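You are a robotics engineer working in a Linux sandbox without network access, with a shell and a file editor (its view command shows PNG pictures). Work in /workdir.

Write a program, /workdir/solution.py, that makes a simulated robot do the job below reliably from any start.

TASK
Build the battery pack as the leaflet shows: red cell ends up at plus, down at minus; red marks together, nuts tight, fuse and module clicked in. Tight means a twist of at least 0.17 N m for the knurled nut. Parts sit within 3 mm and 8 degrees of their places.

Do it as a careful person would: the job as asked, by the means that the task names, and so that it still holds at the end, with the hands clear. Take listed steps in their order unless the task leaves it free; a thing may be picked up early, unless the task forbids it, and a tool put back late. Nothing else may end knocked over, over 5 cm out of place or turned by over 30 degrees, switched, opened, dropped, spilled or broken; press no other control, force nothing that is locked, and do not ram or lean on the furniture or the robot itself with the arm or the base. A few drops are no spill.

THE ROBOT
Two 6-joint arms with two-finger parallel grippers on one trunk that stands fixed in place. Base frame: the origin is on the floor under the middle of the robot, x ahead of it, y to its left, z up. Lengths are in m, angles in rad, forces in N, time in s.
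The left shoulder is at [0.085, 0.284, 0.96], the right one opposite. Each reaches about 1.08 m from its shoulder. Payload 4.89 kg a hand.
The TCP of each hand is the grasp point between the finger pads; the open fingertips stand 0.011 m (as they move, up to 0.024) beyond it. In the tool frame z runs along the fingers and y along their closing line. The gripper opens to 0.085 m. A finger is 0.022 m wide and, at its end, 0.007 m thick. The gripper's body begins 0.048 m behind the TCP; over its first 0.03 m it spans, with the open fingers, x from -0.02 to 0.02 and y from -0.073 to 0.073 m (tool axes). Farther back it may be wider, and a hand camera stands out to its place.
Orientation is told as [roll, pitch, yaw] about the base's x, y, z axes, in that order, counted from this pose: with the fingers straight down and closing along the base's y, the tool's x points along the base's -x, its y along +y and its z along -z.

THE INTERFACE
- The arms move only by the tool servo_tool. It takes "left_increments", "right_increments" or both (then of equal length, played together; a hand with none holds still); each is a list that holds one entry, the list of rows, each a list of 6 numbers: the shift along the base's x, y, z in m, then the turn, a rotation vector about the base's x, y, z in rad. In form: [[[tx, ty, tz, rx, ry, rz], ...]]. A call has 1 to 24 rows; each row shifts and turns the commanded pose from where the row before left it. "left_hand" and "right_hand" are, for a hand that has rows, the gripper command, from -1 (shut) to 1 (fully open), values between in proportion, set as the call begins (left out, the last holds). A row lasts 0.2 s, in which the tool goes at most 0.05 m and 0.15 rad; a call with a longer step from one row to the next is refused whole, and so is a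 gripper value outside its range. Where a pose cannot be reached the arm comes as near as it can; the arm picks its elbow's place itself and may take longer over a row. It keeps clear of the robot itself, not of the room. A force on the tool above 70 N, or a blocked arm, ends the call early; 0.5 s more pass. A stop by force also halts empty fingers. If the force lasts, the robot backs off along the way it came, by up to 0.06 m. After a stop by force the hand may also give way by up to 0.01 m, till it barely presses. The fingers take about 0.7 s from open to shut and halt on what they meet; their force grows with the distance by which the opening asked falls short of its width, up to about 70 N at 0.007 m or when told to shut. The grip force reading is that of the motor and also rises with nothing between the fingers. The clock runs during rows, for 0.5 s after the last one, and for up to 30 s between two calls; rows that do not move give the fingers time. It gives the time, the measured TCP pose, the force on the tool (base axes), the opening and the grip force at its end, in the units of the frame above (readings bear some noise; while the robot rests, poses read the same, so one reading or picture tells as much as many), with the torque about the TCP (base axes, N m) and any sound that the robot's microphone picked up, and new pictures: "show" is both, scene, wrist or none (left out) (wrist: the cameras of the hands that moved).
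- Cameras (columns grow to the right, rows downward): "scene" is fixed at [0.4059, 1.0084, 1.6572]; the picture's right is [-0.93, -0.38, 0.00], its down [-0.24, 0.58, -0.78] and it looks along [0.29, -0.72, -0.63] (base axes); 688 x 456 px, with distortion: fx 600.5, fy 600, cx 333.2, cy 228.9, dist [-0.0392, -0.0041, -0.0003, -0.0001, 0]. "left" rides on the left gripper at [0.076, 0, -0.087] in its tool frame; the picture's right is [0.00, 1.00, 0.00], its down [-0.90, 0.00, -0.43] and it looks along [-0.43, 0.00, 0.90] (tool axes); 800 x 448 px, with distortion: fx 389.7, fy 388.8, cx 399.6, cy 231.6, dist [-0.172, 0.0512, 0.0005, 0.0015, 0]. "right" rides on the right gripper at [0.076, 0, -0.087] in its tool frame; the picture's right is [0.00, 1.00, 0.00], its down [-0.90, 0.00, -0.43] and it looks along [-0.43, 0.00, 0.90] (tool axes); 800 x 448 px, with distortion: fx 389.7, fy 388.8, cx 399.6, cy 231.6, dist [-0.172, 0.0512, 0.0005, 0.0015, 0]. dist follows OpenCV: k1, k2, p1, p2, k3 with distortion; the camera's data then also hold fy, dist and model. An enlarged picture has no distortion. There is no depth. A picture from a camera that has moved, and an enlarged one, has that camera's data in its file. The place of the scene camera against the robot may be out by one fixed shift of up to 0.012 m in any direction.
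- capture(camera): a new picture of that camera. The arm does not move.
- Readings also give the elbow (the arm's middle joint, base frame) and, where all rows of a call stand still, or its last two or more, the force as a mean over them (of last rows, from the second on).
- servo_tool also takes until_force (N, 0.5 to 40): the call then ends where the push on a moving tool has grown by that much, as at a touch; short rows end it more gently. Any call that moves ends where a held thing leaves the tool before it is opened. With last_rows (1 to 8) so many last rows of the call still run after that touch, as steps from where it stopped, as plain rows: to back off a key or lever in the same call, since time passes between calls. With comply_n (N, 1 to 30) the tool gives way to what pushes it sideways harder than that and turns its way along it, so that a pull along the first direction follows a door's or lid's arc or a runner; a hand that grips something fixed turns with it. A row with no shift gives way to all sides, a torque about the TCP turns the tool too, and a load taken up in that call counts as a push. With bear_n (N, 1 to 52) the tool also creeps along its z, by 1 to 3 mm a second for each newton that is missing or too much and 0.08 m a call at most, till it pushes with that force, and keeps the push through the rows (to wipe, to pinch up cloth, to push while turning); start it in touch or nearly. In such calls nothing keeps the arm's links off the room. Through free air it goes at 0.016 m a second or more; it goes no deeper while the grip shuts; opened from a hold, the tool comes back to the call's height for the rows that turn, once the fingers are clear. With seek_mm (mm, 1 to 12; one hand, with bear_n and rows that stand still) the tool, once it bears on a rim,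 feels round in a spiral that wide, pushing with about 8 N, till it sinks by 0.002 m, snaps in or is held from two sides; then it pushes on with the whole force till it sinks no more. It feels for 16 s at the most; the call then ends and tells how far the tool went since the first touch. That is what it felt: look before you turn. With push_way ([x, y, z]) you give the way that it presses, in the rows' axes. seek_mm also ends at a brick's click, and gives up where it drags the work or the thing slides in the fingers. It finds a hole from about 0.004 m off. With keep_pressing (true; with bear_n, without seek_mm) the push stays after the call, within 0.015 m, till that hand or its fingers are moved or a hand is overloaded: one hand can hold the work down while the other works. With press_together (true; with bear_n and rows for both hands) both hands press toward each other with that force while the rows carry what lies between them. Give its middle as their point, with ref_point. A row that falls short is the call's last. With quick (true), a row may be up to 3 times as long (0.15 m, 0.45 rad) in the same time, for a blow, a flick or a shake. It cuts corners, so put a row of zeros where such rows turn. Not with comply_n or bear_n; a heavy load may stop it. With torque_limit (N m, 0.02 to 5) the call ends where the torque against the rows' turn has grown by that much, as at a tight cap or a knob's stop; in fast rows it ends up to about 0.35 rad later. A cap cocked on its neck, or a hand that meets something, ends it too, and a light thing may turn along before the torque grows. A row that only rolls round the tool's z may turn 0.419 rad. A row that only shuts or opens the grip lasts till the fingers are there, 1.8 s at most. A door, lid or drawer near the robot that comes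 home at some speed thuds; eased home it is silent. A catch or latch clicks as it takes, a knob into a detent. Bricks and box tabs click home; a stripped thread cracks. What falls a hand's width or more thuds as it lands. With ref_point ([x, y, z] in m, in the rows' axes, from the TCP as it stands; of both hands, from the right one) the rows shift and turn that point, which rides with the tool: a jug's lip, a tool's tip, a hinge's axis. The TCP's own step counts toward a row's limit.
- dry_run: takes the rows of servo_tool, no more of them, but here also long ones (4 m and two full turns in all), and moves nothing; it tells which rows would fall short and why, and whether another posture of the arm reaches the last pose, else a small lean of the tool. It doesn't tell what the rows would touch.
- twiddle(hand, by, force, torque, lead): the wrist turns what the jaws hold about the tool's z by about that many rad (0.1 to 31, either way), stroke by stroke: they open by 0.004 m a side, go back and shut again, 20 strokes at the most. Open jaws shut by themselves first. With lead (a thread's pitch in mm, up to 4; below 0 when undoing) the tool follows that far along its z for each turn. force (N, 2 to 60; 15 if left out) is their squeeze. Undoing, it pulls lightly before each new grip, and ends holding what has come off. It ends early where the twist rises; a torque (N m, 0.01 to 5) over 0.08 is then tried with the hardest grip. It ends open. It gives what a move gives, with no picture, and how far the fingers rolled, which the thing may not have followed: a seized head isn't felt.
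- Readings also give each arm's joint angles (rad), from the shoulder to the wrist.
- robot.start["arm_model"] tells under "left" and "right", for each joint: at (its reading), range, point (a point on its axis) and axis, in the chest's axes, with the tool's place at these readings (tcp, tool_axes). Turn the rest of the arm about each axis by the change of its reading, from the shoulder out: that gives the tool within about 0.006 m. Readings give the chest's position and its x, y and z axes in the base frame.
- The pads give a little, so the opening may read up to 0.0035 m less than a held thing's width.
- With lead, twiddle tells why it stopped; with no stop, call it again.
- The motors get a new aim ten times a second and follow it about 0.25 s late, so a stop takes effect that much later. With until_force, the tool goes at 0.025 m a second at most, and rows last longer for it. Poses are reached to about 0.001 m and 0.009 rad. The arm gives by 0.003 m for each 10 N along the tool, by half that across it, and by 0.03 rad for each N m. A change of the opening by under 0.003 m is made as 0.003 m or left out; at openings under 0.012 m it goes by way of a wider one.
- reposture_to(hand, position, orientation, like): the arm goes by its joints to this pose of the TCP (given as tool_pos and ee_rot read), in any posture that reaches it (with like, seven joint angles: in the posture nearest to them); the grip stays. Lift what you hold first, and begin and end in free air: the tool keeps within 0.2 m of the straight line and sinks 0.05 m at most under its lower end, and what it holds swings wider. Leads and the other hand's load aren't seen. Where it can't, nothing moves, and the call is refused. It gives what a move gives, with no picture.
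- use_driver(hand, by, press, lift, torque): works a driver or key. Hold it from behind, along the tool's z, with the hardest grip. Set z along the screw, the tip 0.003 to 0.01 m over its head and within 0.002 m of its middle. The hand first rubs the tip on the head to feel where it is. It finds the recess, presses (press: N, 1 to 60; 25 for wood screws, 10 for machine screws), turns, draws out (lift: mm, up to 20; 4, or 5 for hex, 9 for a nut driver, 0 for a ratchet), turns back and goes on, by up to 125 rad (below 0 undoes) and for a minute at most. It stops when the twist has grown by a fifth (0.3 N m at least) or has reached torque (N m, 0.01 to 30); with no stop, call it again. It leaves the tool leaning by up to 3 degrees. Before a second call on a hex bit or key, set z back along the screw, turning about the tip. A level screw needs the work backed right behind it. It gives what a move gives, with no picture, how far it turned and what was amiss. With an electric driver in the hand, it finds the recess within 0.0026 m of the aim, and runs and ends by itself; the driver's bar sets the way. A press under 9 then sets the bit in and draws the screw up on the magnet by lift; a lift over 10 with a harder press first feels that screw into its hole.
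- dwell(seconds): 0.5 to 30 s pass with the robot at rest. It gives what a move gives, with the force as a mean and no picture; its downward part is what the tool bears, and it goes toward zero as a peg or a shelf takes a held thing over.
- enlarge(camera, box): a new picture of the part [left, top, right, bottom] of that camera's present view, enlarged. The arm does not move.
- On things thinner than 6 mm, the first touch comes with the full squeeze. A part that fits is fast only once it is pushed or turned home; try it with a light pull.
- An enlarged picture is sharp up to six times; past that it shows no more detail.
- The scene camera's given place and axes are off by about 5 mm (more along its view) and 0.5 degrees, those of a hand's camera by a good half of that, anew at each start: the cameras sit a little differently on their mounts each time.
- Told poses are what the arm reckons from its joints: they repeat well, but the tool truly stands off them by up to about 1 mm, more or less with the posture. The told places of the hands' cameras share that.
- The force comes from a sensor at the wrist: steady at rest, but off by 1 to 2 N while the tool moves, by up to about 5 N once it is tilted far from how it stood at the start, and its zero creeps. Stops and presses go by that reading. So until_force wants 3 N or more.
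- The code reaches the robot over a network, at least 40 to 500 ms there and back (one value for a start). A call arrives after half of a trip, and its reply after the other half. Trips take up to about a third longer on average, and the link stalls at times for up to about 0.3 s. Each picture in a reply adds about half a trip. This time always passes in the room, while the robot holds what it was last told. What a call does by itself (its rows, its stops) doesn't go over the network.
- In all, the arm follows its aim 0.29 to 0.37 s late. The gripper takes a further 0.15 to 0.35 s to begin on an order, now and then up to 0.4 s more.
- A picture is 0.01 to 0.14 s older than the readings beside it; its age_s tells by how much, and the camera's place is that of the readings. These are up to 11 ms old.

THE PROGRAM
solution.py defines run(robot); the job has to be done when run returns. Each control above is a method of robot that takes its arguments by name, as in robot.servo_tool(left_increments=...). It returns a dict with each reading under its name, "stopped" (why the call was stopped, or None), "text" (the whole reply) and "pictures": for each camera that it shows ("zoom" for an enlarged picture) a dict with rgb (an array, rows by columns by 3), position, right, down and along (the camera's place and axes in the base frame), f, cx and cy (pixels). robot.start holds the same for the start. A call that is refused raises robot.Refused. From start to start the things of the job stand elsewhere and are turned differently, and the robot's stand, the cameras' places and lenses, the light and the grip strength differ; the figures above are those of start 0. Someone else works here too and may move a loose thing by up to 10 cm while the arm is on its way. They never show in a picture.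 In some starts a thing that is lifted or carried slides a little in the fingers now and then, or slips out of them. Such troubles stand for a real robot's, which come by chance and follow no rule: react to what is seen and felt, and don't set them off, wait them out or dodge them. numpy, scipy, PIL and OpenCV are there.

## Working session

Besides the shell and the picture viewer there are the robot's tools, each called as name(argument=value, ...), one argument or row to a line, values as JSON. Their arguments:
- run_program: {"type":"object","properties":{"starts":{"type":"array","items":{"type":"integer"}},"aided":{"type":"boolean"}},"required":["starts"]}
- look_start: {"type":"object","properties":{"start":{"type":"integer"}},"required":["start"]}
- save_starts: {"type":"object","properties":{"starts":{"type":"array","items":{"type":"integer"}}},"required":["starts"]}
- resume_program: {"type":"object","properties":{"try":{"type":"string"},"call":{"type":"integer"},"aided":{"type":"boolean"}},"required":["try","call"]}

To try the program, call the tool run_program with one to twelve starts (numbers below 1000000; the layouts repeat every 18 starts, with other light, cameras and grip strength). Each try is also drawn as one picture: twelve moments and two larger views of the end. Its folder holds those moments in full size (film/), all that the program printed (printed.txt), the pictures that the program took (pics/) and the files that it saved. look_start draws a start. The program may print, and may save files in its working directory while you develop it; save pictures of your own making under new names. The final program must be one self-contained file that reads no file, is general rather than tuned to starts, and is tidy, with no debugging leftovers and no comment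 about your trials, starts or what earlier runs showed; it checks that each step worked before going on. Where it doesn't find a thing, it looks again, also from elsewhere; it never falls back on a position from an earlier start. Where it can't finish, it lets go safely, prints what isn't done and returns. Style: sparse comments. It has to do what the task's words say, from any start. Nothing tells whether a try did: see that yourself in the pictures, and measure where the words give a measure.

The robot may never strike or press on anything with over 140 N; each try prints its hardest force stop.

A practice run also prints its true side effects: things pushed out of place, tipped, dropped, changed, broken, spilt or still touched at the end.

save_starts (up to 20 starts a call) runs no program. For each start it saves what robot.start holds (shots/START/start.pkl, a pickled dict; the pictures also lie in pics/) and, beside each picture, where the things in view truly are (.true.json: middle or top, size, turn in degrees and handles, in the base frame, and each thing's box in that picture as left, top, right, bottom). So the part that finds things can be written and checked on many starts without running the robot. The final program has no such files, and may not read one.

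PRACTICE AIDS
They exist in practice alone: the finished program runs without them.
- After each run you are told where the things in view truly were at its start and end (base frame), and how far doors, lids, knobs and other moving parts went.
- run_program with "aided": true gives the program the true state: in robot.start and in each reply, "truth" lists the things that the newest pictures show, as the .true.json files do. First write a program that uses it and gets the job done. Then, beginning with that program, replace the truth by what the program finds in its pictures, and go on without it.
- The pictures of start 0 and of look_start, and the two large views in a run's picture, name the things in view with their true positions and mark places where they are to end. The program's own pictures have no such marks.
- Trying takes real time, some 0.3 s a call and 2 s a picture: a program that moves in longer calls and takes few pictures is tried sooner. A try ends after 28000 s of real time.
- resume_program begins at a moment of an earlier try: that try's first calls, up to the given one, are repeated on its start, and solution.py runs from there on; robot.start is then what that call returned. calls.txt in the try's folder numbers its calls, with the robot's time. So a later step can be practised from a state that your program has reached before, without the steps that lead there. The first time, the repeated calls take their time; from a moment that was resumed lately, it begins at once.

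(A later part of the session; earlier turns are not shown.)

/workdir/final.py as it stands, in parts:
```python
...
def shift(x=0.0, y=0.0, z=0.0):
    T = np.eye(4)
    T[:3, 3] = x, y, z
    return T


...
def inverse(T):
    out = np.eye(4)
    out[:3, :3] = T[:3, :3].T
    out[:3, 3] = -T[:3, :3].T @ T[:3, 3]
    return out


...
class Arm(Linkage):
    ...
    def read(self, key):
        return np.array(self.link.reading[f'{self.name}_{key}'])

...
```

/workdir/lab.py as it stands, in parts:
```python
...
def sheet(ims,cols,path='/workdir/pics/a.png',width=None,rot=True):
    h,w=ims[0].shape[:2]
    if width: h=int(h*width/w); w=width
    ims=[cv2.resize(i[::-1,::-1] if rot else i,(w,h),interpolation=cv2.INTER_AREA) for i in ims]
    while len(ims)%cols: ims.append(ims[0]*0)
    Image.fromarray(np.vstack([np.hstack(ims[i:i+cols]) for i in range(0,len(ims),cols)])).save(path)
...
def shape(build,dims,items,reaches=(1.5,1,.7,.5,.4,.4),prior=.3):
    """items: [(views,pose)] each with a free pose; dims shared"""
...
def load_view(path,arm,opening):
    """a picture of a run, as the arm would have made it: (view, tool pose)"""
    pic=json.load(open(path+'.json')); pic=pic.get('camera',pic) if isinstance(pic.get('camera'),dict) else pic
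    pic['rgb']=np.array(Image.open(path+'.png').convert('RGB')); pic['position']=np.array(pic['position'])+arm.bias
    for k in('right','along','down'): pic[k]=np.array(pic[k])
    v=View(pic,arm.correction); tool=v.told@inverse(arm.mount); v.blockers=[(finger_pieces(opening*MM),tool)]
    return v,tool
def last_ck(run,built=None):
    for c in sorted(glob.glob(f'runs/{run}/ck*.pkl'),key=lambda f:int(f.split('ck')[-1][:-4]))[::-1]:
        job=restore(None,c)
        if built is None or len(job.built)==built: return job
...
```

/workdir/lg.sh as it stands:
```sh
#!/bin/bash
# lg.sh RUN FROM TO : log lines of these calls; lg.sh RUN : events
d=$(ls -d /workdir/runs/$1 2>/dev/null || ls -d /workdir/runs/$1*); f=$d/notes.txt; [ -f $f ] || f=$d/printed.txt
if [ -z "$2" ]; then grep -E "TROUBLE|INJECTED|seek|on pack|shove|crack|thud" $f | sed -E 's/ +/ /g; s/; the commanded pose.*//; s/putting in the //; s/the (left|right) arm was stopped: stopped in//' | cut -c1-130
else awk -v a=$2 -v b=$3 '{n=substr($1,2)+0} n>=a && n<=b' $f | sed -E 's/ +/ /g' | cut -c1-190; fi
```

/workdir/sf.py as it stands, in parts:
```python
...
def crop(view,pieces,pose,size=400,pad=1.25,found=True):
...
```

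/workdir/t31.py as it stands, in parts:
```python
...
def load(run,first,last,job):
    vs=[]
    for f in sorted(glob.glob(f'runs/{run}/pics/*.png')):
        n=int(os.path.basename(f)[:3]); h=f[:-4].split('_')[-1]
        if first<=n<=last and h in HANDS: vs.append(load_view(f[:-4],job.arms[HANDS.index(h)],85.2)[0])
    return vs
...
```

run_program(
  starts=[19,20,39,25,26,28,29,30,31,32,33,34],
)

```text
start 19: the program did not end by itself; ended at 96 s after 52 calls; force stops 0; side effects: none; picture: runs/024_start19/film.png
truly, at the start (base frame, m): battery cell middle [0.65, 0.29, 0.785], turned -115.0 degrees; battery cell middle [0.65, 0.235, 0.785], turned -90.0 degrees; battery cell middle [0.65, 0.18, 0.785], turned -65.0 degrees; battery cell middle [0.661, 0.101, 0.785], turned 94.0 degrees; battery cell middle [0.69, 0.318, 0.785], turned 18.0 degrees; battery cell middle [0.742, 0.233, 0.785], turned 113.0 degrees; battery cell middle [0.698, 0.154, 0.785], turned 18.0 degrees; battery cell middle [0.701, 0.052, 0.785], turned -103.0 degrees; nylon sleeve middle [0.718, 0.104, 0.763], turned -92.0 degrees; side guard middle [0.861, -0.195, 0.788], turned -90.0 degrees; nylon sleeve middle [0.613, 0.311, 0.763], turned 61.0 degrees; side guard middle [0.861, -0.325, 0.788], turned -90.0 degrees; cell spacer middle [0.785, -0.26, 0.768], turned -90.0 degrees; contact plate middle [0.668, -0.26, 0.768], turned -90.0 degrees; knurled nut middle [0.659, 0.051, 0.756], turned -125.0 degrees; knurled nut middle [0.607, 0.226, 0.756], turned 121.0 degrees
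truly, at the end (base frame, m): battery cell middle [0.65, 0.29, 0.785], turned -115.0 degrees; battery cell middle [0.65, 0.235, 0.785], turned -90.0 degrees; battery cell middle [0.65, 0.18, 0.785], turned -65.0 degrees; battery cell middle [0.661, 0.101, 0.785], turned 94.0 degrees; battery cell middle [0.69, 0.318, 0.785], turned 18.0 degrees; battery cell middle [0.742, 0.233, 0.785], turned 113.0 degrees; battery cell middle [0.698, 0.154, 0.785], turned 18.0 degrees; battery cell middle [0.701, 0.052, 0.785], turned -103.0 degrees; nylon sleeve middle [0.718, 0.104, 0.763], turned -92.0 degrees; side guard middle [0.861, -0.195, 0.788], turned -90.0 degrees; nylon sleeve middle [0.613, 0.311, 0.763], turned 61.0 degrees; side guard middle [0.861, -0.325, 0.788], turned -90.0 degrees; cell spacer middle [0.785, -0.26, 0.768], turned -90.0 degrees; contact plate middle [0.668, -0.26, 0.768], turned -90.0 degrees; knurled nut middle [0.659, 0.051, 0.756], turned -125.0 degrees; knurled nut middle [0.607, 0.226, 0.756], turned 121.0 degrees

start 20: the program did not end by itself; ended at 109 s after 56 calls; force stops 0; side effects: none; picture: runs/024_start20/film.png
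truly, at the start (base frame, m): battery cell middle [0.644, 0.228, 0.785], turned -25.0 degrees; battery cell middle [0.608, 0.167, 0.785], turned 22.0 degrees; battery cell middle [0.636, 0.05, 0.785], turned -148.0 degrees; battery cell middle [0.629, -0.006, 0.785], turned -61.0 degrees; battery cell middle [0.74, 0.184, 0.785], turned -148.0 degrees; battery cell middle [0.71, 0.135, 0.785], turned -65.0 degrees; battery cell middle [0.71, 0.08, 0.785], turned -115.0 degrees; battery cell middle [0.678, 0.025, 0.785], turned -13.0 degrees; nylon sleeve middle [0.809, 0.248, 0.763], turned 133.0 degrees; side guard middle [0.861, -0.295, 0.788], turned -90.0 degrees; nylon sleeve middle [0.615, -0.133, 0.763], turned -169.0 degrees; side guard middle [0.861, -0.425, 0.788], turned -90.0 degrees; cell spacer middle [0.792, -0.345, 0.768], turned 99.0 degrees; contact plate middle [0.654, -0.358, 0.768], turned -77.0 degrees; knurled nut middle [0.823, 0.192, 0.756], turned -75.0 degrees; knurled nut middle [0.614, 0.097, 0.756], turned 149.0 degrees
truly, at the end (base frame, m): battery cell middle [0.644, 0.228, 0.785], turned -25.0 degrees; battery cell middle [0.608, 0.167, 0.785], turned 22.0 degrees; battery cell middle [0.636, 0.05, 0.785], turned -148.0 degrees; battery cell middle [0.629, -0.006, 0.785], turned -61.0 degrees; battery cell middle [0.74, 0.184, 0.785], turned -148.0 degrees; battery cell middle [0.71, 0.135, 0.785], turned -65.0 degrees; battery cell middle [0.71, 0.08, 0.785], turned -115.0 degrees; battery cell middle [0.678, 0.025, 0.785], turned -13.0 degrees; nylon sleeve middle [0.809, 0.248, 0.763], turned 133.0 degrees; side guard middle [0.861, -0.295, 0.788], turned -90.0 degrees; nylon sleeve middle [0.615, -0.133, 0.763], turned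 -169.0 degrees; side guard middle [0.861, -0.425, 0.788], turned -90.0 degrees; cell spacer middle [0.792, -0.345, 0.768], turned 99.0 degrees; contact plate middle [0.654, -0.358, 0.768], turned -77.0 degrees; knurled nut middle [0.823, 0.192, 0.756], turned -75.0 degrees; knurled nut middle [0.614, 0.097, 0.756], turned 149.0 degrees

start 39: the simulator could not run this start; take another

start 25: the simulator could not run this start; take another

start 26: the simulator could not run this start; take another

start 28: the simulator could not run this start; take another

start 29: the program ran to its end; ended at 1405 s after 596 calls; force stops 0; side effects: none; picture: runs/024_start29/film.png
truly, at the start (base frame, m): battery cell middle [0.65, 0.29, 0.785], turned -115.0 degrees; battery cell middle [0.616, 0.245, 0.785], turned 154.0 degrees; battery cell middle [0.623, 0.189, 0.785], turned 62.0 degrees; battery cell middle [0.692, 0.162, 0.785], turned -142.0 degrees; battery cell middle [0.724, 0.348, 0.785], turned -39.0 degrees; battery cell middle [0.734, 0.219, 0.785], turned 167.0 degrees; battery cell middle [0.736, 0.177, 0.785], turned 134.0 degrees; battery cell middle [0.723, 0.082, 0.785], turned -101.0 degrees; nylon sleeve middle [0.61, 0.303, 0.763], turned 89.0 degrees; side guard middle [0.861, -0.195, 0.788], turned -90.0 degrees; nylon sleeve middle [0.774, 0.084, 0.763], turned -24.0 degrees; side guard middle [0.861, -0.325, 0.788], turned -90.0 degrees; cell spacer middle [0.785, -0.26, 0.768], turned -90.0 degrees; contact plate middle [0.668, -0.26, 0.768], turned -90.0 degrees; knurled nut middle [0.815, 0.267, 0.756], turned 74.0 degrees; knurled nut middle [0.606, 0.071, 0.756], turned 167.0 degrees
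truly, at the end (base frame, m): battery cell middle [0.758, -0.069, 0.789], turned -90.0 degrees; battery cell middle [0.802, -0.07, 0.789], turned -3.0 degrees; battery cell middle [0.802, -0.043, 0.789], turned 90.0 degrees; battery cell middle [0.801, -0.018, 0.789], turned -144.0 degrees; battery cell middle [0.757, -0.043, 0.789], turned -108.0 degrees; battery cell middle [0.758, -0.017, 0.789], turned -91.0 degrees; battery cell middle [0.802, 0.008, 0.789], turned 73.0 degrees; battery cell middle [0.758, 0.009, 0.789], turned -162.0 degrees; nylon sleeve middle [0.78, 0.037, 0.791], turned 88.0 degrees; side guard middle [0.74, -0.031, 0.789], turned -90.0 degrees; nylon sleeve middle [0.78, -0.099, 0.791], turned -70.0 degrees; side guard middle [0.82, -0.031, 0.789], turned 90.0 degrees; cell spacer middle [0.779, -0.03, 0.814], turned -90.0 degrees; contact plate middle [0.779, -0.031, 0.834], turned -90.0 degrees; knurled nut middle [0.779, -0.098, 0.835], turned -25.0 degrees; knurled nut middle [0.78, 0.038, 0.835], turned 91.0 degrees
While putting in the cell at x -22, y -13: the left arm was stopped: stopped in row 3 (left hand): the held thing left the tool; the commanded pose is now the measured one.
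While putting in the module: the module did not stay where it was put.
The battery pack is built.

start 30: the program ran to its end; ended at 2021 s after 713 calls; force stops 0; side effects: none; picture: runs/024_start30/film.png
truly, at the start (base frame, m): battery cell middle [0.609, 0.301, 0.785], turned 136.0 degrees; battery cell middle [0.65, 0.235, 0.785], turned -90.0 degrees; battery cell middle [0.608, 0.215, 0.785], turned 135.0 degrees; battery cell middle [0.612, 0.095, 0.785], turned -133.0 degrees; battery cell middle [0.675, 0.3, 0.785], turned -68.0 degrees; battery cell middle [0.71, 0.235, 0.785], turned -65.0 degrees; battery cell middle [0.748, 0.18, 0.785], turned 103.0 degrees; battery cell middle [0.749, 0.131, 0.785], turned 71.0 degrees; nylon sleeve middle [0.627, 0.003, 0.763], turned 155.0 degrees; side guard middle [0.861, -0.195, 0.788], turned -90.0 degrees; nylon sleeve middle [0.835, 0.261, 0.763], turned 30.0 degrees; side guard middle [0.861, -0.325, 0.788], turned -90.0 degrees; cell spacer middle [0.785, -0.26, 0.768], turned -90.0 degrees; contact plate middle [0.668, -0.26, 0.768], turned -90.0 degrees; knurled nut middle [0.834, 0.3, 0.756], turned 118.0 degrees; knurled nut middle [0.733, 0.378, 0.746], turned -106.0 degrees
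truly, at the end (base frame, m): battery cell middle [0.759, -0.068, 0.789], turned 14.0 degrees; battery cell middle [0.803, -0.068, 0.789], turned -2.0 degrees; side guard middle [0.741, -0.029, 0.789], turned -90.0 degrees; nylon sleeve middle [0.781, -0.096, 0.791], turned 29.0 degrees; cell spacer middle [0.781, -0.029, 0.814], turned -90.0 degrees; contact plate middle [0.781, -0.029, 0.834], turned -91.0 degrees; knurled nut middle [0.834, 0.301, 0.756], turned 118.0 degrees; knurled nut middle [0.781, 0.039, 0.835], turned -35.0 degrees; blade fuse middle [0.735, 0.269, 0.755], turned -145.0 degrees; balance module middle [0.623, -0.149, 0.756], turned -112.0 degrees
While putting in the cell at x -22, y 39: the cell lies where no hand can take it.
While putting in the cell at x -22, y 39: the cell lies where no hand can take it.
While putting in the nut at y 68: the nut does not come tight.
While putting in the nut at y 68: the nut does not come tight.
While putting in the nut at y 68: the nut does not come tight.
While putting in the nut at y 68: the nut does not come tight.
While putting in the nut at y 68: the nut does not come tight.
While putting in the nut at y 68: the nut does not come tight.
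Gave up putting in the nut at y 68.
Not done: nut at y 68; nut at y -68; fuse; module.

start 31: the program ran to its end; ended at 1574 s after 604 calls; force stops 0; side effects: none; picture: runs/024_start31/film.png
truly, at the start (base frame, m): battery cell middle [0.671, 0.429, 0.785], turned -108.0 degrees; battery cell middle [0.66, 0.322, 0.785], turned 11.0 degrees; battery cell middle [0.7, 0.28, 0.785], turned -65.0 degrees; battery cell middle [0.728, 0.201, 0.785], turned 177.0 degrees; battery cell middle [0.773, 0.43, 0.785], turned -119.0 degrees; battery cell middle [0.76, 0.335, 0.785], turned -65.0 degrees; battery cell middle [0.76, 0.28, 0.785], turned -115.0 degrees; battery cell middle [0.795, 0.195, 0.785], turned 96.0 degrees; nylon sleeve middle [0.735, 0.162, 0.763], turned -159.0 degrees; side guard middle [0.911, -0.095, 0.788], turned -90.0 degrees; nylon sleeve middle [0.741, 0.465, 0.747], turned 0.0 degrees; side guard middle [0.911, -0.225, 0.788], turned -90.0 degrees; cell spacer middle [0.835, -0.16, 0.768], turned -90.0 degrees; contact plate middle [0.698, -0.139, 0.768], turned -85.0 degrees; knurled nut middle [0.881, 0.311, 0.756], turned 106.0 degrees; knurled nut middle [0.881, 0.247, 0.756], turned 106.0 degrees
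truly, at the end (base frame, m): battery cell middle [0.808, 0.032, 0.789], turned -87.0 degrees; battery cell middle [0.852, 0.031, 0.789], turned 139.0 degrees; battery cell middle [0.852, 0.058, 0.789], turned -140.0 degrees; battery cell middle [0.808, 0.058, 0.789], turned 101.0 degrees; battery cell middle [0.808, 0.084, 0.789], turned -121.0 degrees; battery cell middle [0.852, 0.084, 0.789], turned 170.0 degrees; battery cell middle [0.852, 0.11, 0.789], turned 170.0 degrees; battery cell middle [0.808, 0.11, 0.789], turned 19.0 degrees; nylon sleeve middle [0.831, 0.139, 0.791], turned -143.0 degrees; side guard middle [0.87, 0.071, 0.789], turned -90.0 degrees; nylon sleeve middle [0.83, 0.003, 0.791], turned 31.0 degrees; side guard middle [0.789, 0.071, 0.789], turned -90.0 degrees; cell spacer middle [0.83, 0.07, 0.814], turned -90.0 degrees; contact plate middle [0.829, 0.071, 0.834], turned -90.0 degrees; knurled nut middle [0.83, 0.139, 0.835], turned 18.0 degrees; knurled nut middle [0.83, 0.003, 0.835], turned 10.0 degrees
While putting in the guard at x -40: the guard is not where it was.
The battery pack is built.

start 32: the program ran to its end; ended at 1470 s after 612 calls; force stops 0; side effects: none; picture: runs/024_start32/film.png
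truly, at the start (base frame, m): battery cell middle [0.71, 0.392, 0.785], turned -85.0 degrees; battery cell middle [0.75, 0.335, 0.785], turned -90.0 degrees; battery cell middle [0.75, 0.28, 0.785], turned -65.0 degrees; battery cell middle [0.715, 0.174, 0.785], turned 4.0 degrees; battery cell middle [0.784, 0.415, 0.785], turned -2.0 degrees; battery cell middle [0.791, 0.371, 0.785], turned -35.0 degrees; battery cell middle [0.787, 0.292, 0.785], turned 88.0 degrees; battery cell middle [0.84, 0.18, 0.785], turned 20.0 degrees; nylon sleeve middle [0.921, 0.356, 0.763], turned 74.0 degrees; side guard middle [0.961, -0.095, 0.788], turned -90.0 degrees; nylon sleeve middle [0.828, 0.42, 0.763], turned 60.0 degrees; side guard middle [0.961, -0.225, 0.788], turned -90.0 degrees; cell spacer middle [0.885, -0.16, 0.768], turned -90.0 degrees; contact plate middle [0.771, -0.139, 0.768], turned -98.0 degrees; knurled nut middle [0.807, 0.253, 0.756], turned -153.0 degrees; knurled nut middle [0.752, 0.17, 0.756], turned -9.0 degrees
truly, at the end (base frame, m): battery cell middle [0.858, 0.11, 0.789], turned -40.0 degrees; nylon sleeve middle [0.88, 0.139, 0.791], turned 41.0 degrees; side guard middle [0.84, 0.071, 0.789], turned -90.0 degrees; cell spacer middle [0.879, 0.071, 0.814], turned -90.0 degrees; contact plate middle [0.879, 0.071, 0.834], turned -90.0 degrees; knurled nut middle [0.879, 0.003, 0.835], turned -159.0 degrees; knurled nut middle [0.88, 0.139, 0.835], turned -78.0 degrees; blade fuse middle [0.88, 0.093, 0.848], turned 91.0 degrees; balance module middle [0.879, 0.053, 0.854], turned 90.0 degrees
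While putting in the sleeve at y 68: the fingers missed the sleeve.
While putting in the guard at x -40: the guard lies where no hand can take it.
The battery pack is built.

start 33: the simulator could not run this start; take another

start 34: the program ran to its end; ended at 1780 s after 662 calls; force stops 0; side effects: none; picture: runs/024_start34/film.png
truly, at the start (base frame, m): battery cell middle [0.76, 0.494, 0.75], turned 1.0 degrees; battery cell middle [0.764, 0.365, 0.785], turned -144.0 degrees; battery cell middle [0.709, 0.344, 0.785], turned 93.0 degrees; battery cell middle [0.75, 0.225, 0.785], turned -115.0 degrees; battery cell middle [0.81, 0.421, 0.785], turned -145.0 degrees; battery cell middle [0.84, 0.371, 0.785], turned -56.0 degrees; battery cell middle [0.81, 0.28, 0.785], turned -115.0 degrees; battery cell middle [0.833, 0.207, 0.785], turned -85.0 degrees; nylon sleeve middle [0.711, 0.139, 0.763], turned -60.0 degrees; side guard middle [0.961, -0.095, 0.788], turned -90.0 degrees; nylon sleeve middle [0.749, 0.075, 0.763], turned 41.0 degrees; side guard middle [0.961, -0.225, 0.788], turned -90.0 degrees; cell spacer middle [0.885, -0.16, 0.768], turned -90.0 degrees; contact plate middle [0.768, -0.16, 0.768], turned -90.0 degrees; knurled nut middle [0.714, 0.098, 0.756], turned 110.0 degrees; knurled nut middle [0.895, 0.459, 0.751], turned 47.0 degrees
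truly, at the end (base frame, m): battery cell middle [0.901, 0.031, 0.789], turned -116.0 degrees; battery cell middle [0.902, 0.057, 0.789], turned 125.0 degrees; battery cell middle [0.857, 0.031, 0.789], turned 56.0 degrees; battery cell middle [0.857, 0.057, 0.789], turned 158.0 degrees; battery cell middle [0.902, 0.083, 0.789], turned -109.0 degrees; battery cell middle [0.901, 0.109, 0.789], turned -146.0 degrees; battery cell middle [0.858, 0.083, 0.789], turned -154.0 degrees; battery cell middle [0.858, 0.109, 0.789], turned -160.0 degrees; nylon sleeve middle [0.88, 0.138, 0.791], turned -45.0 degrees; side guard middle [0.919, 0.07, 0.789], turned -90.0 degrees; side guard middle [0.839, 0.071, 0.789], turned -90.0 degrees; cell spacer middle [0.879, 0.07, 0.814], turned -90.0 degrees; contact plate middle [0.879, 0.07, 0.834], turned -91.0 degrees; knurled nut middle [0.88, 0.138, 0.835], turned 40.0 degrees; knurled nut middle [0.879, 0.002, 0.835], turned -141.0 degrees; blade fuse middle [0.88, 0.091, 0.849], turned 90.0 degrees
While putting in the guard at x 40: the guard does not sit in its place.
While putting in the guard at x -40: the guard is not where it was.
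While putting in the fuse: the fingers missed the fuse.
While putting in the module: the right arm fell short.
The battery pack is built.
```

```bash
cd /workdir; free -m | head -3; ls runs | tail -13; for r in 19 20; do echo == $r; tail -2 runs/024_start$r/printed.txt | cut -c1-200; tail -2 runs/024_start$r/notes.txt | cut -c1-160; tail -2 runs/024_start$r/calls.txt; done; for r in 29 30 31 32 34; do echo == $r; ./lg.sh 024_start$r; tail -1 runs/024_start$r/notes.txt | cut -c1-200; done
```

```text
               total        used        free      shared  buff/cache   available
Mem:            3984         302        3755          13         101        3682
Swap:              0           0           0
023_start35
024_start19
024_start20
024_start25
024_start26
024_start28
024_start29
024_start30
024_start31
024_start32
024_start33
024_start34
024_start39
== 19
[30 62s] calibrated right [-4.5  1.9  0.2  1.1 -3.9  0.5] [ 0.1 -0.6  0.7  0.  -0.   3. ] 0.75
[30 62s] CHECKPOINT prepared
51 95.6 s servo_tool
52 95.7 s capture
== 20
[34 76s] CHECKPOINT prepared
[56 109s] spot nut 0.78 0.6154,0.0973,0.7576/2/0
55 108.6 s servo_tool
56 108.6 s capture
== 29
[148 330s] TROUBLE cell at x -22, y -13  row 3 (left hand): the held thing left the tool
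[552 1316s] TROUBLE module the module did not stay where it was put
[596 1405s] REAL {'servo_tool': [467, 1451, 1405], 'capture': [127, 117, 0], 'enlarge': [2, 2, 0]} cpu 172
== 30
[246 573s] TROUBLE cell at x -22, y 39 the cell lies where no hand can take it
[268 609s] TROUBLE cell at x -22, y 39 the cell lies where no hand can take it
[500 1234s] TROUBLE nut at y 68 the nut does not come tight
[542 1389s] TROUBLE nut at y 68 the nut does not come tight
[584 1544s] TROUBLE nut at y 68 the nut does not come tight
[626 1700s] TROUBLE nut at y 68 the nut does not come tight
[668 1854s] TROUBLE nut at y 68 the nut does not come tight
[710 2012s] TROUBLE nut at y 68 the nut does not come tight
[713 2021s] REAL {'servo_tool': [588, 2858, 2021], 'capture': [115, 107, 0], 'enlarge': [10, 8, 0]} cpu 176
== 31
[351 886s] TROUBLE guard at x -40 the guard is not where it was
[604 1574s] REAL {'servo_tool': [474, 1660, 1574], 'capture': [126, 130, 0], 'enlarge': [4, 4, 0]} cpu 180
== 32
[263 644s] TROUBLE sleeve at y 68 the fingers missed the sleeve
[366 878s] TROUBLE guard at x -40 the guard lies where no hand can take it
[612 1470s] REAL {'servo_tool': [485, 1816, 1470], 'capture': [127, 118, 0]} cpu 171
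== 34
[326 889s] seek [ 3.7 1.4 2.8 3.2 30.8 9.7]
[334 912s] TROUBLE guard at x 40 the guard does not sit in its place
[371 1008s] TROUBLE guard at x -40 the guard is not where it was
[561 1542s] TROUBLE fuse the fingers missed the fuse
[618 1677s] TROUBLE module the right arm fell short
[662 1780s] REAL {'servo_tool': [500, 1780, 1780], 'capture': [150, 395, 0], 'enlarge': [12, 10, 0]} cpu 202
```

```bash
cd /workdir; dmesg 2>/dev/null | tail -3; cat /sys/fs/cgroup/memory.events 2>/dev/null; python3 - <<'E'
import resource,sys
sys.argv=['x','0']
exec(open('tsurvey.py').read())
print('peak MB',resource.getrusage(resource.RUSAGE_SELF).ru_maxrss/1024)
E
```

```text
0 missing ['nut'] worst {'plate': 0.95, 'spacer': 0.83, 'guard': 0.76, 'cell': 0.74, 'fuse': 0.91, 'module': 0.87} off [] tilts [('spacer', 3)] 19+11s
peak MB 595.109375
```

```bash
cd /workdir; ./lg.sh 024_start30 436 520 | sed -E 's/stopped in row ([0-9]+).*/STOP \1/' | cut -c1-150 | grep -v -E "spot|pack "
```

```text
[437 1006s] confirm nut 0.70 [ 0.7 -0.2 -0. -1.5 1.6 -0.6]
[440 1014s] closed 22.10 59.6 [-0.4 0. -0.1]
[444 1024s] regard 0.93 [ 0. -1.5 -0. 25.4 -1.5 -0. ]
[448 1031s] regard 0.89 [-0.1 0.4 -0.3 -0.4 0.8 0. ]
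[448 1031s] aligned [ 0.2 0.2 0.1 -1.1 3.4 1.4]
[449 1034s] sunk 5.30 [-0.3 -0.4 5.5 0.5 -4.2 -1.4] [-0.3 -0.8 0.3] [ 1.3 -0.5 -0.1]
[453 1047s] first stroke [-0.1 -1.1 20.7] [-0.5 -0.2 0. ] [ 40. -70. -10.] 22.10 None
[456 1058s] stroke [-0.3 -0.2 0.2] [-2.4 -2.7 0.3] [-30. 20. 0.] -10.00 22.80 20.6 -0.14 None
[459 1068s] stroke [ 0.4 -0.1 0.3] [-0.4 -0.3 0.3] [ 10. -90. -10.] -20.00 22.80 22.4 0.08 None
[462 1078s] stroke [ 0.1 0.2 -0.2] [ 0.1 -0.6 0. ] [100. 10. -20.] 0.00 22.40 16.7 0.03 None
[465 1089s] stroke [-0.2 0.1 -0.4] [-0.6 -0.2 -0.1] [ 40. -80. -20.] -20.00 22.80 17.3 -0.01 None
[468 1099s] stroke [-0.3 -0.5 0.4] [-0.4 -0.2 0.1] [ 40. -60. -20.] -20.00 22.80 22.0 -0.08 None
[472 1116s] stroke [0.2 0. 0.2] [-0.4 -0.3 0.3] [ 40. -80. -10.] -20.00 22.40 26.7 -0.09 None
[476 1133s] stroke [ 0.1 -0.3 -0.4] [0.1 0.2 0.7] [-10. -10. -10.] -10.00 22.40 26.4 0.18 None
[480 1150s] stroke [-0.3 0.1 0.2] [-0.8 -0.5 0.3] [ 60. -110. -20.] 0.00 22.80 33.1 -0.23 None
[484 1167s] stroke [ 0. -0.1 0.2] [-0.4 -0.5 0.8] [130. -50. -20.] -20.00 22.80 26.7 -0.16 None
[488 1184s] stroke [-0.1 -0.3 0. ] [-0.1 -0.4 0. ] [ 70. -20. -10.] -20.00 22.10 27.4 -0.18 None
[492 1201s] stroke [-0.5 0. 0.1] [-0.3 -0.3 0.1] [ 60. -40. -20.] -10.00 22.80 28.1 -0.33 None
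[496 1218s] stroke [ 0. -0.1 -0.4] [-0.2 -0.3 0. ] [ 70. -60. -10.] -10.00 22.80 30.7 -0.06 None
[500 1234s] stroke [ 0.1 -0.2 0.1] [-0.5 -1.1 0.2] [ 80. -70. -30.] -20.00 22.80 28.5 -0.24 None
[500 1234s] TROUBLE putting in the nut at y 68 the nut does not come tight
[507 1250s] seated 0.54 0.54 [-0. 0.1 -1.4 -0.9 -0.2 0. ]
[514 1271s] stroke [-0.1 -0.4 0.2] [-1.9 -2.9 0.4] [-80. -10. -10.] -20.00 22.40 28.2 -0.15 None
[518 1288s] stroke [-0.4 -0.4 0.1] [-2.1 -3.1 0.4] [-20. 70. -20.] -30.00 22.80 31.9 -0.12 None
```

```bash
cd /workdir; python3 - <<'E'
import json,glob
for s in (12,17,3,16,0,5,6,1):
    t=json.load(open(glob.glob(f'shots/{s}/pics/*scene.true.json')[0]))
    t=t if isinstance(t,list) else t.get('things',t)
    print(s,[{k:v for k,v in x.items() if k not in('box','name','size')} for x in t if 'nut' in x['name']])
E
ls runs/024_start30/fits | grep -E "nut" | tr '\n' ' '; cat sf.py
```

```text
12 [{'centre': [0.834, 0.3, 0.756], 'yaw': 118.0, 'tilt': 0, 'foot_top_z': [0.75, 0.762]}, {'centre': [0.733, 0.378, 0.746], 'yaw': -106.0, 'tilt': 180, 'foot_top_z': [0.74, 0.752]}]
17 [{'centre': [0.797, 0.311, 0.751], 'yaw': 171.0, 'tilt': 90, 'foot_top_z': [0.735, 0.767]}, {'centre': [0.608, 0.268, 0.756], 'yaw': 165.0, 'tilt': 0, 'foot_top_z': [0.75, 0.762]}]
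3 [{'centre': [0.882, 0.47, 0.751], 'yaw': 177.0, 'tilt': 90, 'foot_top_z': [0.737, 0.765]}, {'centre': [0.706, 0.156, 0.756], 'yaw': -162.0, 'tilt': 0, 'foot_top_z': [0.75, 0.762]}]
16 [{'centre': [0.714, 0.098, 0.756], 'yaw': 110.0, 'tilt': 0, 'foot_top_z': [0.75, 0.762]}, {'centre': [0.895, 0.459, 0.751], 'yaw': 47.0, 'tilt': 34, 'foot_top_z': [0.737, 0.765]}]
0 [{'centre': [0.648, 0.089, 0.752], 'yaw': 131.0, 'tilt': 43, 'foot_top_z': [0.737, 0.768]}, {'centre': [0.847, 0.207, 0.756], 'yaw': -17.0, 'tilt': 0, 'foot_top_z': [0.75, 0.762]}]
5 [{'centre': [0.598, 0.175, 0.752], 'yaw': -162.0, 'tilt': 43, 'foot_top_z': [0.738, 0.766]}, {'centre': [0.702, 0.038, 0.756], 'yaw': 22.0, 'tilt': 0, 'foot_top_z': [0.75, 0.762]}]
6 [{'centre': [0.811, 0.331, 0.759], 'yaw': 62.0, 'tilt': 18, 'foot_top_z': [0.749, 0.77]}, {'centre': [0.718, -0.043, 0.756], 'yaw': 105.0, 'tilt': 0, 'foot_top_z': [0.75, 0.762]}]
1 [{'centre': [0.659, 0.051, 0.756], 'yaw': -125.0, 'tilt': 0, 'foot_top_z': [0.75, 0.762]}, {'centre': [0.607, 0.226, 0.756], 'yaw': 121.0, 'tilt': 0, 'foot_top_z': [0.75, 0.762]}]
0507_1_sighting_nut.pkl 0549_1_sighting_nut.pkl 0591_1_sighting_nut.pkl 0633_1_sighting_nut.pkl 0675_1_sighting_nut.pkl """sf.py [-r] files: overlay of recorded fits (-r: refit with present code)"""
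from lab import *
def crop(view,pieces,pose,size=400,pad=1.25,found=True):
    px=view.project(apply(pose,np.vstack([p.points for p in pieces]))); px=np.clip(px,0,view.size); c=(px.min(0)+px.max(0))/2; h=max((px.max(0)-px.min(0)).max()/2*pad,25)
    k=size/2/h; M=np.array([[k,0,size/2-k*c[0]],[0,k,size/2-k*c[1]]])
    im=cv2.warpAffine(view.rgb,M,(size,size),flags=cv2.INTER_CUBIC)
    im=(255*(im/255.)**.75).astype(np.uint8)
    f=match(pieces,pose,view,0.7*MM)
    if len(f[0]):
        ok=(np.abs(misses(pose,view,f))<max(.39*MM,1.04*view.pixel_size(pose[:3,3])))&(f[3]>.5)
        for (u,v),g in zip(view.project(apply(pose,f[0]))@M[:,:2].T+M[:,2],ok): cv2.circle(im,(int(u*16),int(v*16)),18,(0,255,255) if g else (255,0,255),-1,cv2.LINE_AA,4)
    return im
if __name__=='__main__':
    a=sys.argv[1:]; refit='-r' in a; ims=[]
    size=next((int(x[2:]) for x in a if x.startswith('-s')),400)
    for f in [x for x in a if x[0]!='-']:
        name,pieces,guess,views,spread,ar,k,(pose,q)=pickle.load(open(f,'rb'))
        if refit:
            pieces={**PARTS,'holder':HOLDER}[name].pieces if name!='other' else pieces
            pose,q=fit(pieces,guess,views,spread,*ar,**k)
        print(os.path.basename(f),round(q,2),between(guess,pose)/MM)
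        ims+=[crop(v,pieces,pose,size) for v in views]
    sheet(ims,min(len(ims),1600//size))
```

```bash
cd /workdir; ls runs/024_start30/pics | grep png | awk -F_ '$1>470 && $1<640' | tr '\n' ' '; echo; ls runs/024_start30/pics | grep zoom.png | tr '\n' ' '; echo; ls runs/005_start1/pics | grep zoom.png | wc -l; python3 - <<'E'
import pickle
d=pickle.load(open('runs/005_start1/out.pkl','rb')); print({k:len(v) for k,v in d.items()})
E
```

```text
472_right.png 478_right.png 482_right.png 487_right.png 489_left.png 497_left.png 501_left.png 560_zoom.png 563_zoom.png 566_left.png 605_zoom.png 608_zoom.png 610_left.png 
560_zoom.png 563_zoom.png 605_zoom.png 608_zoom.png 649_zoom.png 652_zoom.png 692_zoom.png 696_zoom.png 736_zoom.png 739_zoom.png 
30
{'holder': 10, 'plate': 3, 'spacer': 3, 'guard': 2, 'module': 4, 'fuse': 5, 'nut': 3}
```

```bash
cd /workdir; cat > t33.py <<'E'
from lab import *
import sf
job=last_ck('024_start30'); arm=job.arms[0]
ims=[]
for n in (560,563):
    v=load_view(f'runs/024_start30/pics/{n}_zoom',arm,85)[0]; ims.append(sf.crop(v,NUT.pieces[:1],job.pack@shift(0,.068,.057),400,1.6))
for n in (489,497):
    v,tool=load_view(f'runs/024_start30/pics/{n}_left',arm,85)
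    p=shift(.733,.378,.746) if n==489 else tool@inverse(HOLDS[NUT][0].pose)
    ims.append(sf.crop(v,NUT.pieces[:1],p,400,1.6))
d=pickle.load(open('runs/005_start1/out.pkl','rb'))
for h,pic,pose in d['nut']:
    a=pic['rgb']; H,W=a.shape[:2]; ims.append(cv2.resize(a[:,W//2-H//2:W//2+H//2],(400,400)))
sheet(ims,4,width=380)
E
sed -i 's/    f=match(pieces,pose,view,0.7\*MM)/    f=match(pieces,pose,view,0.7*MM) if found else [[]]/' sf.py; sed -i 's/400,1.6)/400,1.6,False)/' t33.py; python3 t33.py
```

```text
(no output)
```

View /workdir/pics/a.png

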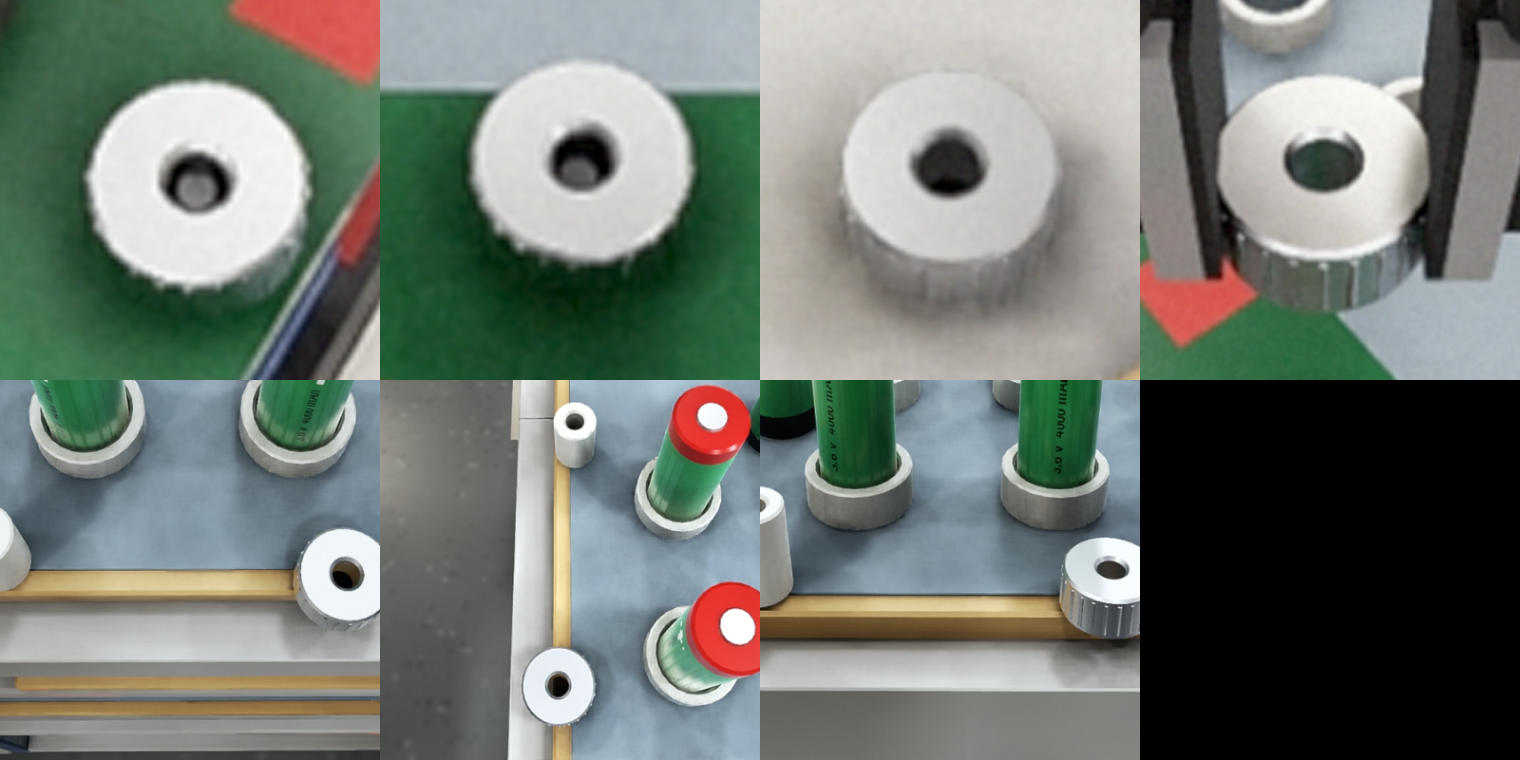

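```bash
cd /workdir; f() { ./lg.sh $1 $2 $3 | grep -v -E "spot|pack |CHECK|aligned" | sed -E 's/putting in the //' | cut -c1-${4:-150}; }; f 024_start29 536 553; echo; f 024_start30 240 292 420 | grep -E "TROUBLE|survey|plan" | sed -E 's/\((plate|spacer|guard|fuse|module|nut)[^)]*\) ?//g'; echo; f 024_start31 346 351; f 024_start31 352 380 500 | grep -E "survey|plan|confirm" | sed -E 's/\((plate|spacer|cell|fuse|module|nut)[^)]*\) ?//g'; echo; f 024_start32 255 263;  f 024_start32 264 392 500| grep -E "survey|plan|confirm|TROUBLE" | sed -E 's/\((plate|spacer|cell|fuse|module|nut)[^)]*\) ?//g'
```

```text
[536 1276s] SOUND {'heard': 'snap'}
[536 1276s] bear 50 [ 0. -0.2 -5.4 -7. -21. 0. ] [-2.4 0.3 50.4] snap 
[537 1279s] bear 4 [-0.8 0.5 0.3 7. 20. 1. ] [1.2 0.6 4.4] None 
[537 1279s] pressed [ 0.2 -0.7 -0.2 -5. -23. -2.1]
[538 1281s] plan module 0.6999,-0.0611,0.7543/90/133 19.97 ((right 135 48 0.30) (right 135 58 0.00)) 0.6986,-0.3506,0.7552/90/60
[541 1292s] confirm module 0.76 [ 0.7 0.9 0. 5.3 0.5 -3.2]
[544 1301s] closed 44.00 62.5 [ 1.6 -1. 4.9]
[547 1307s] regard 0.69 [ -1.4 -0.3 -0.2 -26.3 1.8 1.4]
[549 1313s] set down [-1. 0.7 0.4 1.2 -9.3 1.4]
[552 1316s] confirm module 0.35 [ -0.1 -0.2 0.1 1.8 0.5 -18. ]
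[552 1316s] TROUBLE module the module did not stay where it was put

[246 573s] TROUBLE cell at x -22, y 39 the cell lies where no hand can take it
[268 609s] survey ((cell 0.6332,-0.2280,0.7498/
[268 609s] TROUBLE cell at x -22, y 39 the cell lies where no hand can take it
[290 666s] survey ((cell 0.7105,0.2363,0.7839/0/0) (
[290 666s] plan cell at x -22, y 39 0.7105,0.2363,0.7839/0/0 0.20 ((left 0 35 0.00) (left 0 27 0.00)) False

[346 876s] press touch [ 0.1 -0.3 -0.9 -1.9 -3.7 -2.6] [ 0.8 -1.7 2.4]
[347 878s] bear 12 [ 0.6 0. -0.2 -0. -5. -0. ] [ 0.7 -3.9 11.8] None 
[348 880s] bear 4 [-0.4 0.2 0.2 0. 3. -0. ] [ 0.7 -2. 4.3] None 
[348 880s] pressed [ 0.7 -0.3 -1.1 -1.9 -8.7 -2.6]
[349 882s] plan guard at x -40 0.9168,-0.2249,0.7842/8/-0 1.82 ((right 15 17 0.00) (right 15 9 12.60)) False
[351 886s] confirm guard 0.34 [ -5.7 5.4 -0. -8.1 14.3 -57.2]
[351 886s] TROUBLE guard at x -40 the guard is not where it was
[373 928s] survey ((guard 0.9112,-0.2250,0.7836/1/180) 
[373 928s] plan guard at x -40 0.9112,-0.2250,0.7836/1/180 1.38 ((right 15 17 0.00) (right 15 9 12.60)) False
[375 946s] confirm guard 0.61 [-1.1 4.3 0.1 16. 5.5 -4.8]

[255 626s] sunk 0.00 [0.3 0.1 0.2 9.4 0.4 3.6] [-1.4 0. 6.7] [1. 1.5 0.4]
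[258 630s] seated 0.92 0.84 [ 0.1 0. -0.3 0.7 6.9 0. ]
[258 630s] plan sleeve at y 68 0.8279,0.4212,0.7621/0/0 0.32 ((left 0 29 0.00) (left 0 21 0.00)) False
[260 636s] confirm sleeve 0.59 [0.4 0.2 0. 0.8 0.6 0. ]
[263 644s] closed 6.30 0.1 [ 0.8 -0.4 0.8]
[263 644s] TROUBLE sleeve at y 68 the fingers missed the sleeve
[286 678s] survey ((guard 0.9613,-0.2243,0.7855/0/180) (guard 0.9627,-0.0948,0.7833/0/180) (fuse 0.7019,0.3142,0.7537/
[286 678s] plan sleeve at y 68 0.8625,0.3801,0.7622/0/0 0.34 ((left 0 29 0.00) (left 0 21 0.00)) False
[288 705s] confirm sleeve 0.53 [ 0.2 0.1 0. -0. 1.2 0.6]
[303 736s] plan sleeve at y -68 0.9210,0.3572,0.7622/0/0 1.29 ((left 15 29 0.00) (left 15 21 9.60)) False
[305 740s] confirm sleeve 0.65 [ 0.5 -0.3 -0. 0.5 1.1 -0.1]
[322 774s] plan spacer 0.8848,-0.1591,0.7576/0/180 2.87 ((right 30 26 0.00) (right 30 18 11.60)) False
[325 784s] confirm spacer 0.83 [ 0.2 0.2 -0. 0.3 4.9 1.5]
[341 818s] plan guard at x 40 0.9627,-0.0948,0.7833/0/180 4.52 ((right 45 17 0.00) (right 45 9 12.60)) False
[343 826s] confirm guard 0.85 [-2.3 0.3 0. -2.6 25.5 1.3]
[366 878s] TROUBLE guard at x -40 the guard lies where no hand can take it
[388 912s] survey ((guard 0.9599,-0.2241,0.7873/1/1) 
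[388 912s] plan guard at x -40 0.9599,-0.2241,0.7873/1/1 2.76 ((right 15 17 0.00) (right 15 9 13.60)) False
[390 932s] confirm guard 0.56 [ 1.8 0.3 0. 2.6 -11.5 -27.2]
```

```bash
cd /workdir; f() { ./lg.sh $1 $2 $3 | grep -v -E "spot|pack |CHECK" | sed -E 's/putting in the //' | cut -c1-${4:-130}; }; f 024_start34 308 345; f 024_start34 366 371; echo; f 024_start34 553 561; f 024_start34 610 618;  for r in 29 31 32 34; do grep -B1 released runs/024_start$r/notes.txt | grep twist | awk '{printf "%s ",$4}'; done
```

```text
[308 831s] seated 0.68 0.71 [ 0. -0. 0.2 8.1 0.7 -1.1]
[308 831s] plan guard at x 40 0.9599,-0.0958,0.7870/1/1 4.75 ((right 45 17 0.00) (right 45 9 12.60)) False
[310 838s] confirm guard 0.83 [ 1.6 0.2 -0. -2.4 -18. -10.9]
[313 847s] closed 3.20 49.9 [-1.4 -2.7 -0.9]
[316 852s] regard 0.78 [-1.2 1. -0. 4.9 0.3 2.1]
[320 860s] regard 0.75 [ 0.7 -0. -0.1 1.3 1.6 -1.5]
[322 865s] aligned [ 0.5 -0.6 0.4 1.7 0.9 -3.8]
[323 867s] sunk 12.60 [ 0.2 0.3 22.2 4.2 -5.2 4.5] [ 2.5 -2.4 0.4] [2.5 2.1 2.5]
[324 869s] bear 10 [ 0.3 -0.3 -0.1 5. -0. 2. ] [ 1.3 -3.1 12.3] None 
[325 870s] bear 4 [ -0.2 0.3 -9.3 -15. -0.6 1.3] [ 4. -2.4 -0.5] None 
[326 889s] bear 8 [ 3.4 1.1 -10. 8.8 36.6 1.8] [0.3 0.7 6.3] None 
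[326 889s] seek [ 3.7 1.4 2.8 3.2 30.8 9.7]
[329 894s] seated 0.65 0.32 [ 0. 0. 0.3 -2.6 0.7 0.4]
[334 912s] seated 0.27 0.27 [ 0. -0.1 -1.8 4.7 0.2 -0.1]
[334 912s] seated 0.12 0.22 [ 0. -0. -0.3 0.8 -0. -0. ]
[334 912s] TROUBLE guard at x 40 the guard does not sit in its place
[338 921s] seated 0.24 0.29 [ 0. 0. -1.3 5.6 -0. -0.1]
[338 921s] seated 0.41 0.37 [ -0. 0. -1.5 -10.6 -0.2 -0.1]
[341 931s] press touch [-0.4 0.1 -0.3 2. -3.4 -6.7] [ 0.7 -1.1 1.8]
[342 933s] bear 12 [ 0. -0.1 -0.4 -0. -4. 0. ] [-0.3 -0.1 12.4] None 
[343 935s] bear 4 [ 0. 0. 0.3 0. 4. -0. ] [ 0.3 -0.7 5. ] None 
[343 935s] pressed [-0.4 -0. -0.7 2. -7.4 -6.7]
[369 1002s] close nut 0.76 0.8938,0.4588,0.7511/36/88
[369 1002s] survey ((plate 0.7678,-0.1615,0.7572/0/0) (guard 0.9668,-0.2255,0.7840/8/-179) (fuse 0.8779,0.3586,0.7548/90/48) (modu
[369 1002s] plan guard at x -40 0.9668,-0.2255,0.7840/8/-179 2.34 ((right 15 17 0.00) (right 15 9 13.60)) False
[371 1008s] confirm guard 0.36 [ -5.1 1. -0. -5.4 7.2 -90.7]
[371 1008s] TROUBLE guard at x -40 the guard is not where it was

[553 1520s] twist 260.00 168.62 22.40 32.7 [ 2.8 -2.3 0.6]
[554 1523s] released 20.00
[556 1525s] seated 0.70 0.70 [ 0. -0. -0. -0.3 -0.1 -0. ]
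[556 1525s] plan fuse 0.8784,0.3582,0.7548/90/51 18.77 ((left 65 43 0.00) (left 65 43 0.00)) 0.7890,0.1693,0.7542/90/90
[558 1533s] confirm fuse 0.92 [ -0.6 0.2 0. 0.5 0.9 -24. ]
[561 1542s] closed 20.80 0.1 [-0.6 -0.5 0.3]
[561 1542s] TROUBLE fuse the fingers missed the fuse
[610 1653s] aligned [ 0.2 -0.3 -0.1 5.5 -4.6 0.2]
[611 1655s] sunk 7.50 [ 0.5 0.3 9.2 -5.5 -0.4 -0.2] [ 0.1 -1.1 3.3] [ 1.8 -2.6 1.1]
[612 1659s] SOUND {'heard': 'snap'}
[612 1659s] bear 50 [ -0.7 -0.3 -9.4 -6. -39. -1.6] [-3.6 -0.7 49.9] snap 
[613 1662s] bear 4 [ 1.3 0. 0.5 4.1 46. 7.5] [ 2.3 -2.2 5. ] None 
[613 1662s] plugged [ -0.2 -0. -0.2 -11.5 -39.4 -1.9] snap
[616 1666s] seated 0.94 0.53 [-0. -0.1 0.6 2.4 0.7 0.5]
[616 1666s] plan module 0.8762,-0.2825,0.7556/90/111 1.59 ((right 30 48 0.00) (right 30 40 4.90)) False
[618 1677s] TROUBLE module the right arm fell short
260.00 270.00 280.00 290.00 280.00 260.00 270.00 260.00 
```

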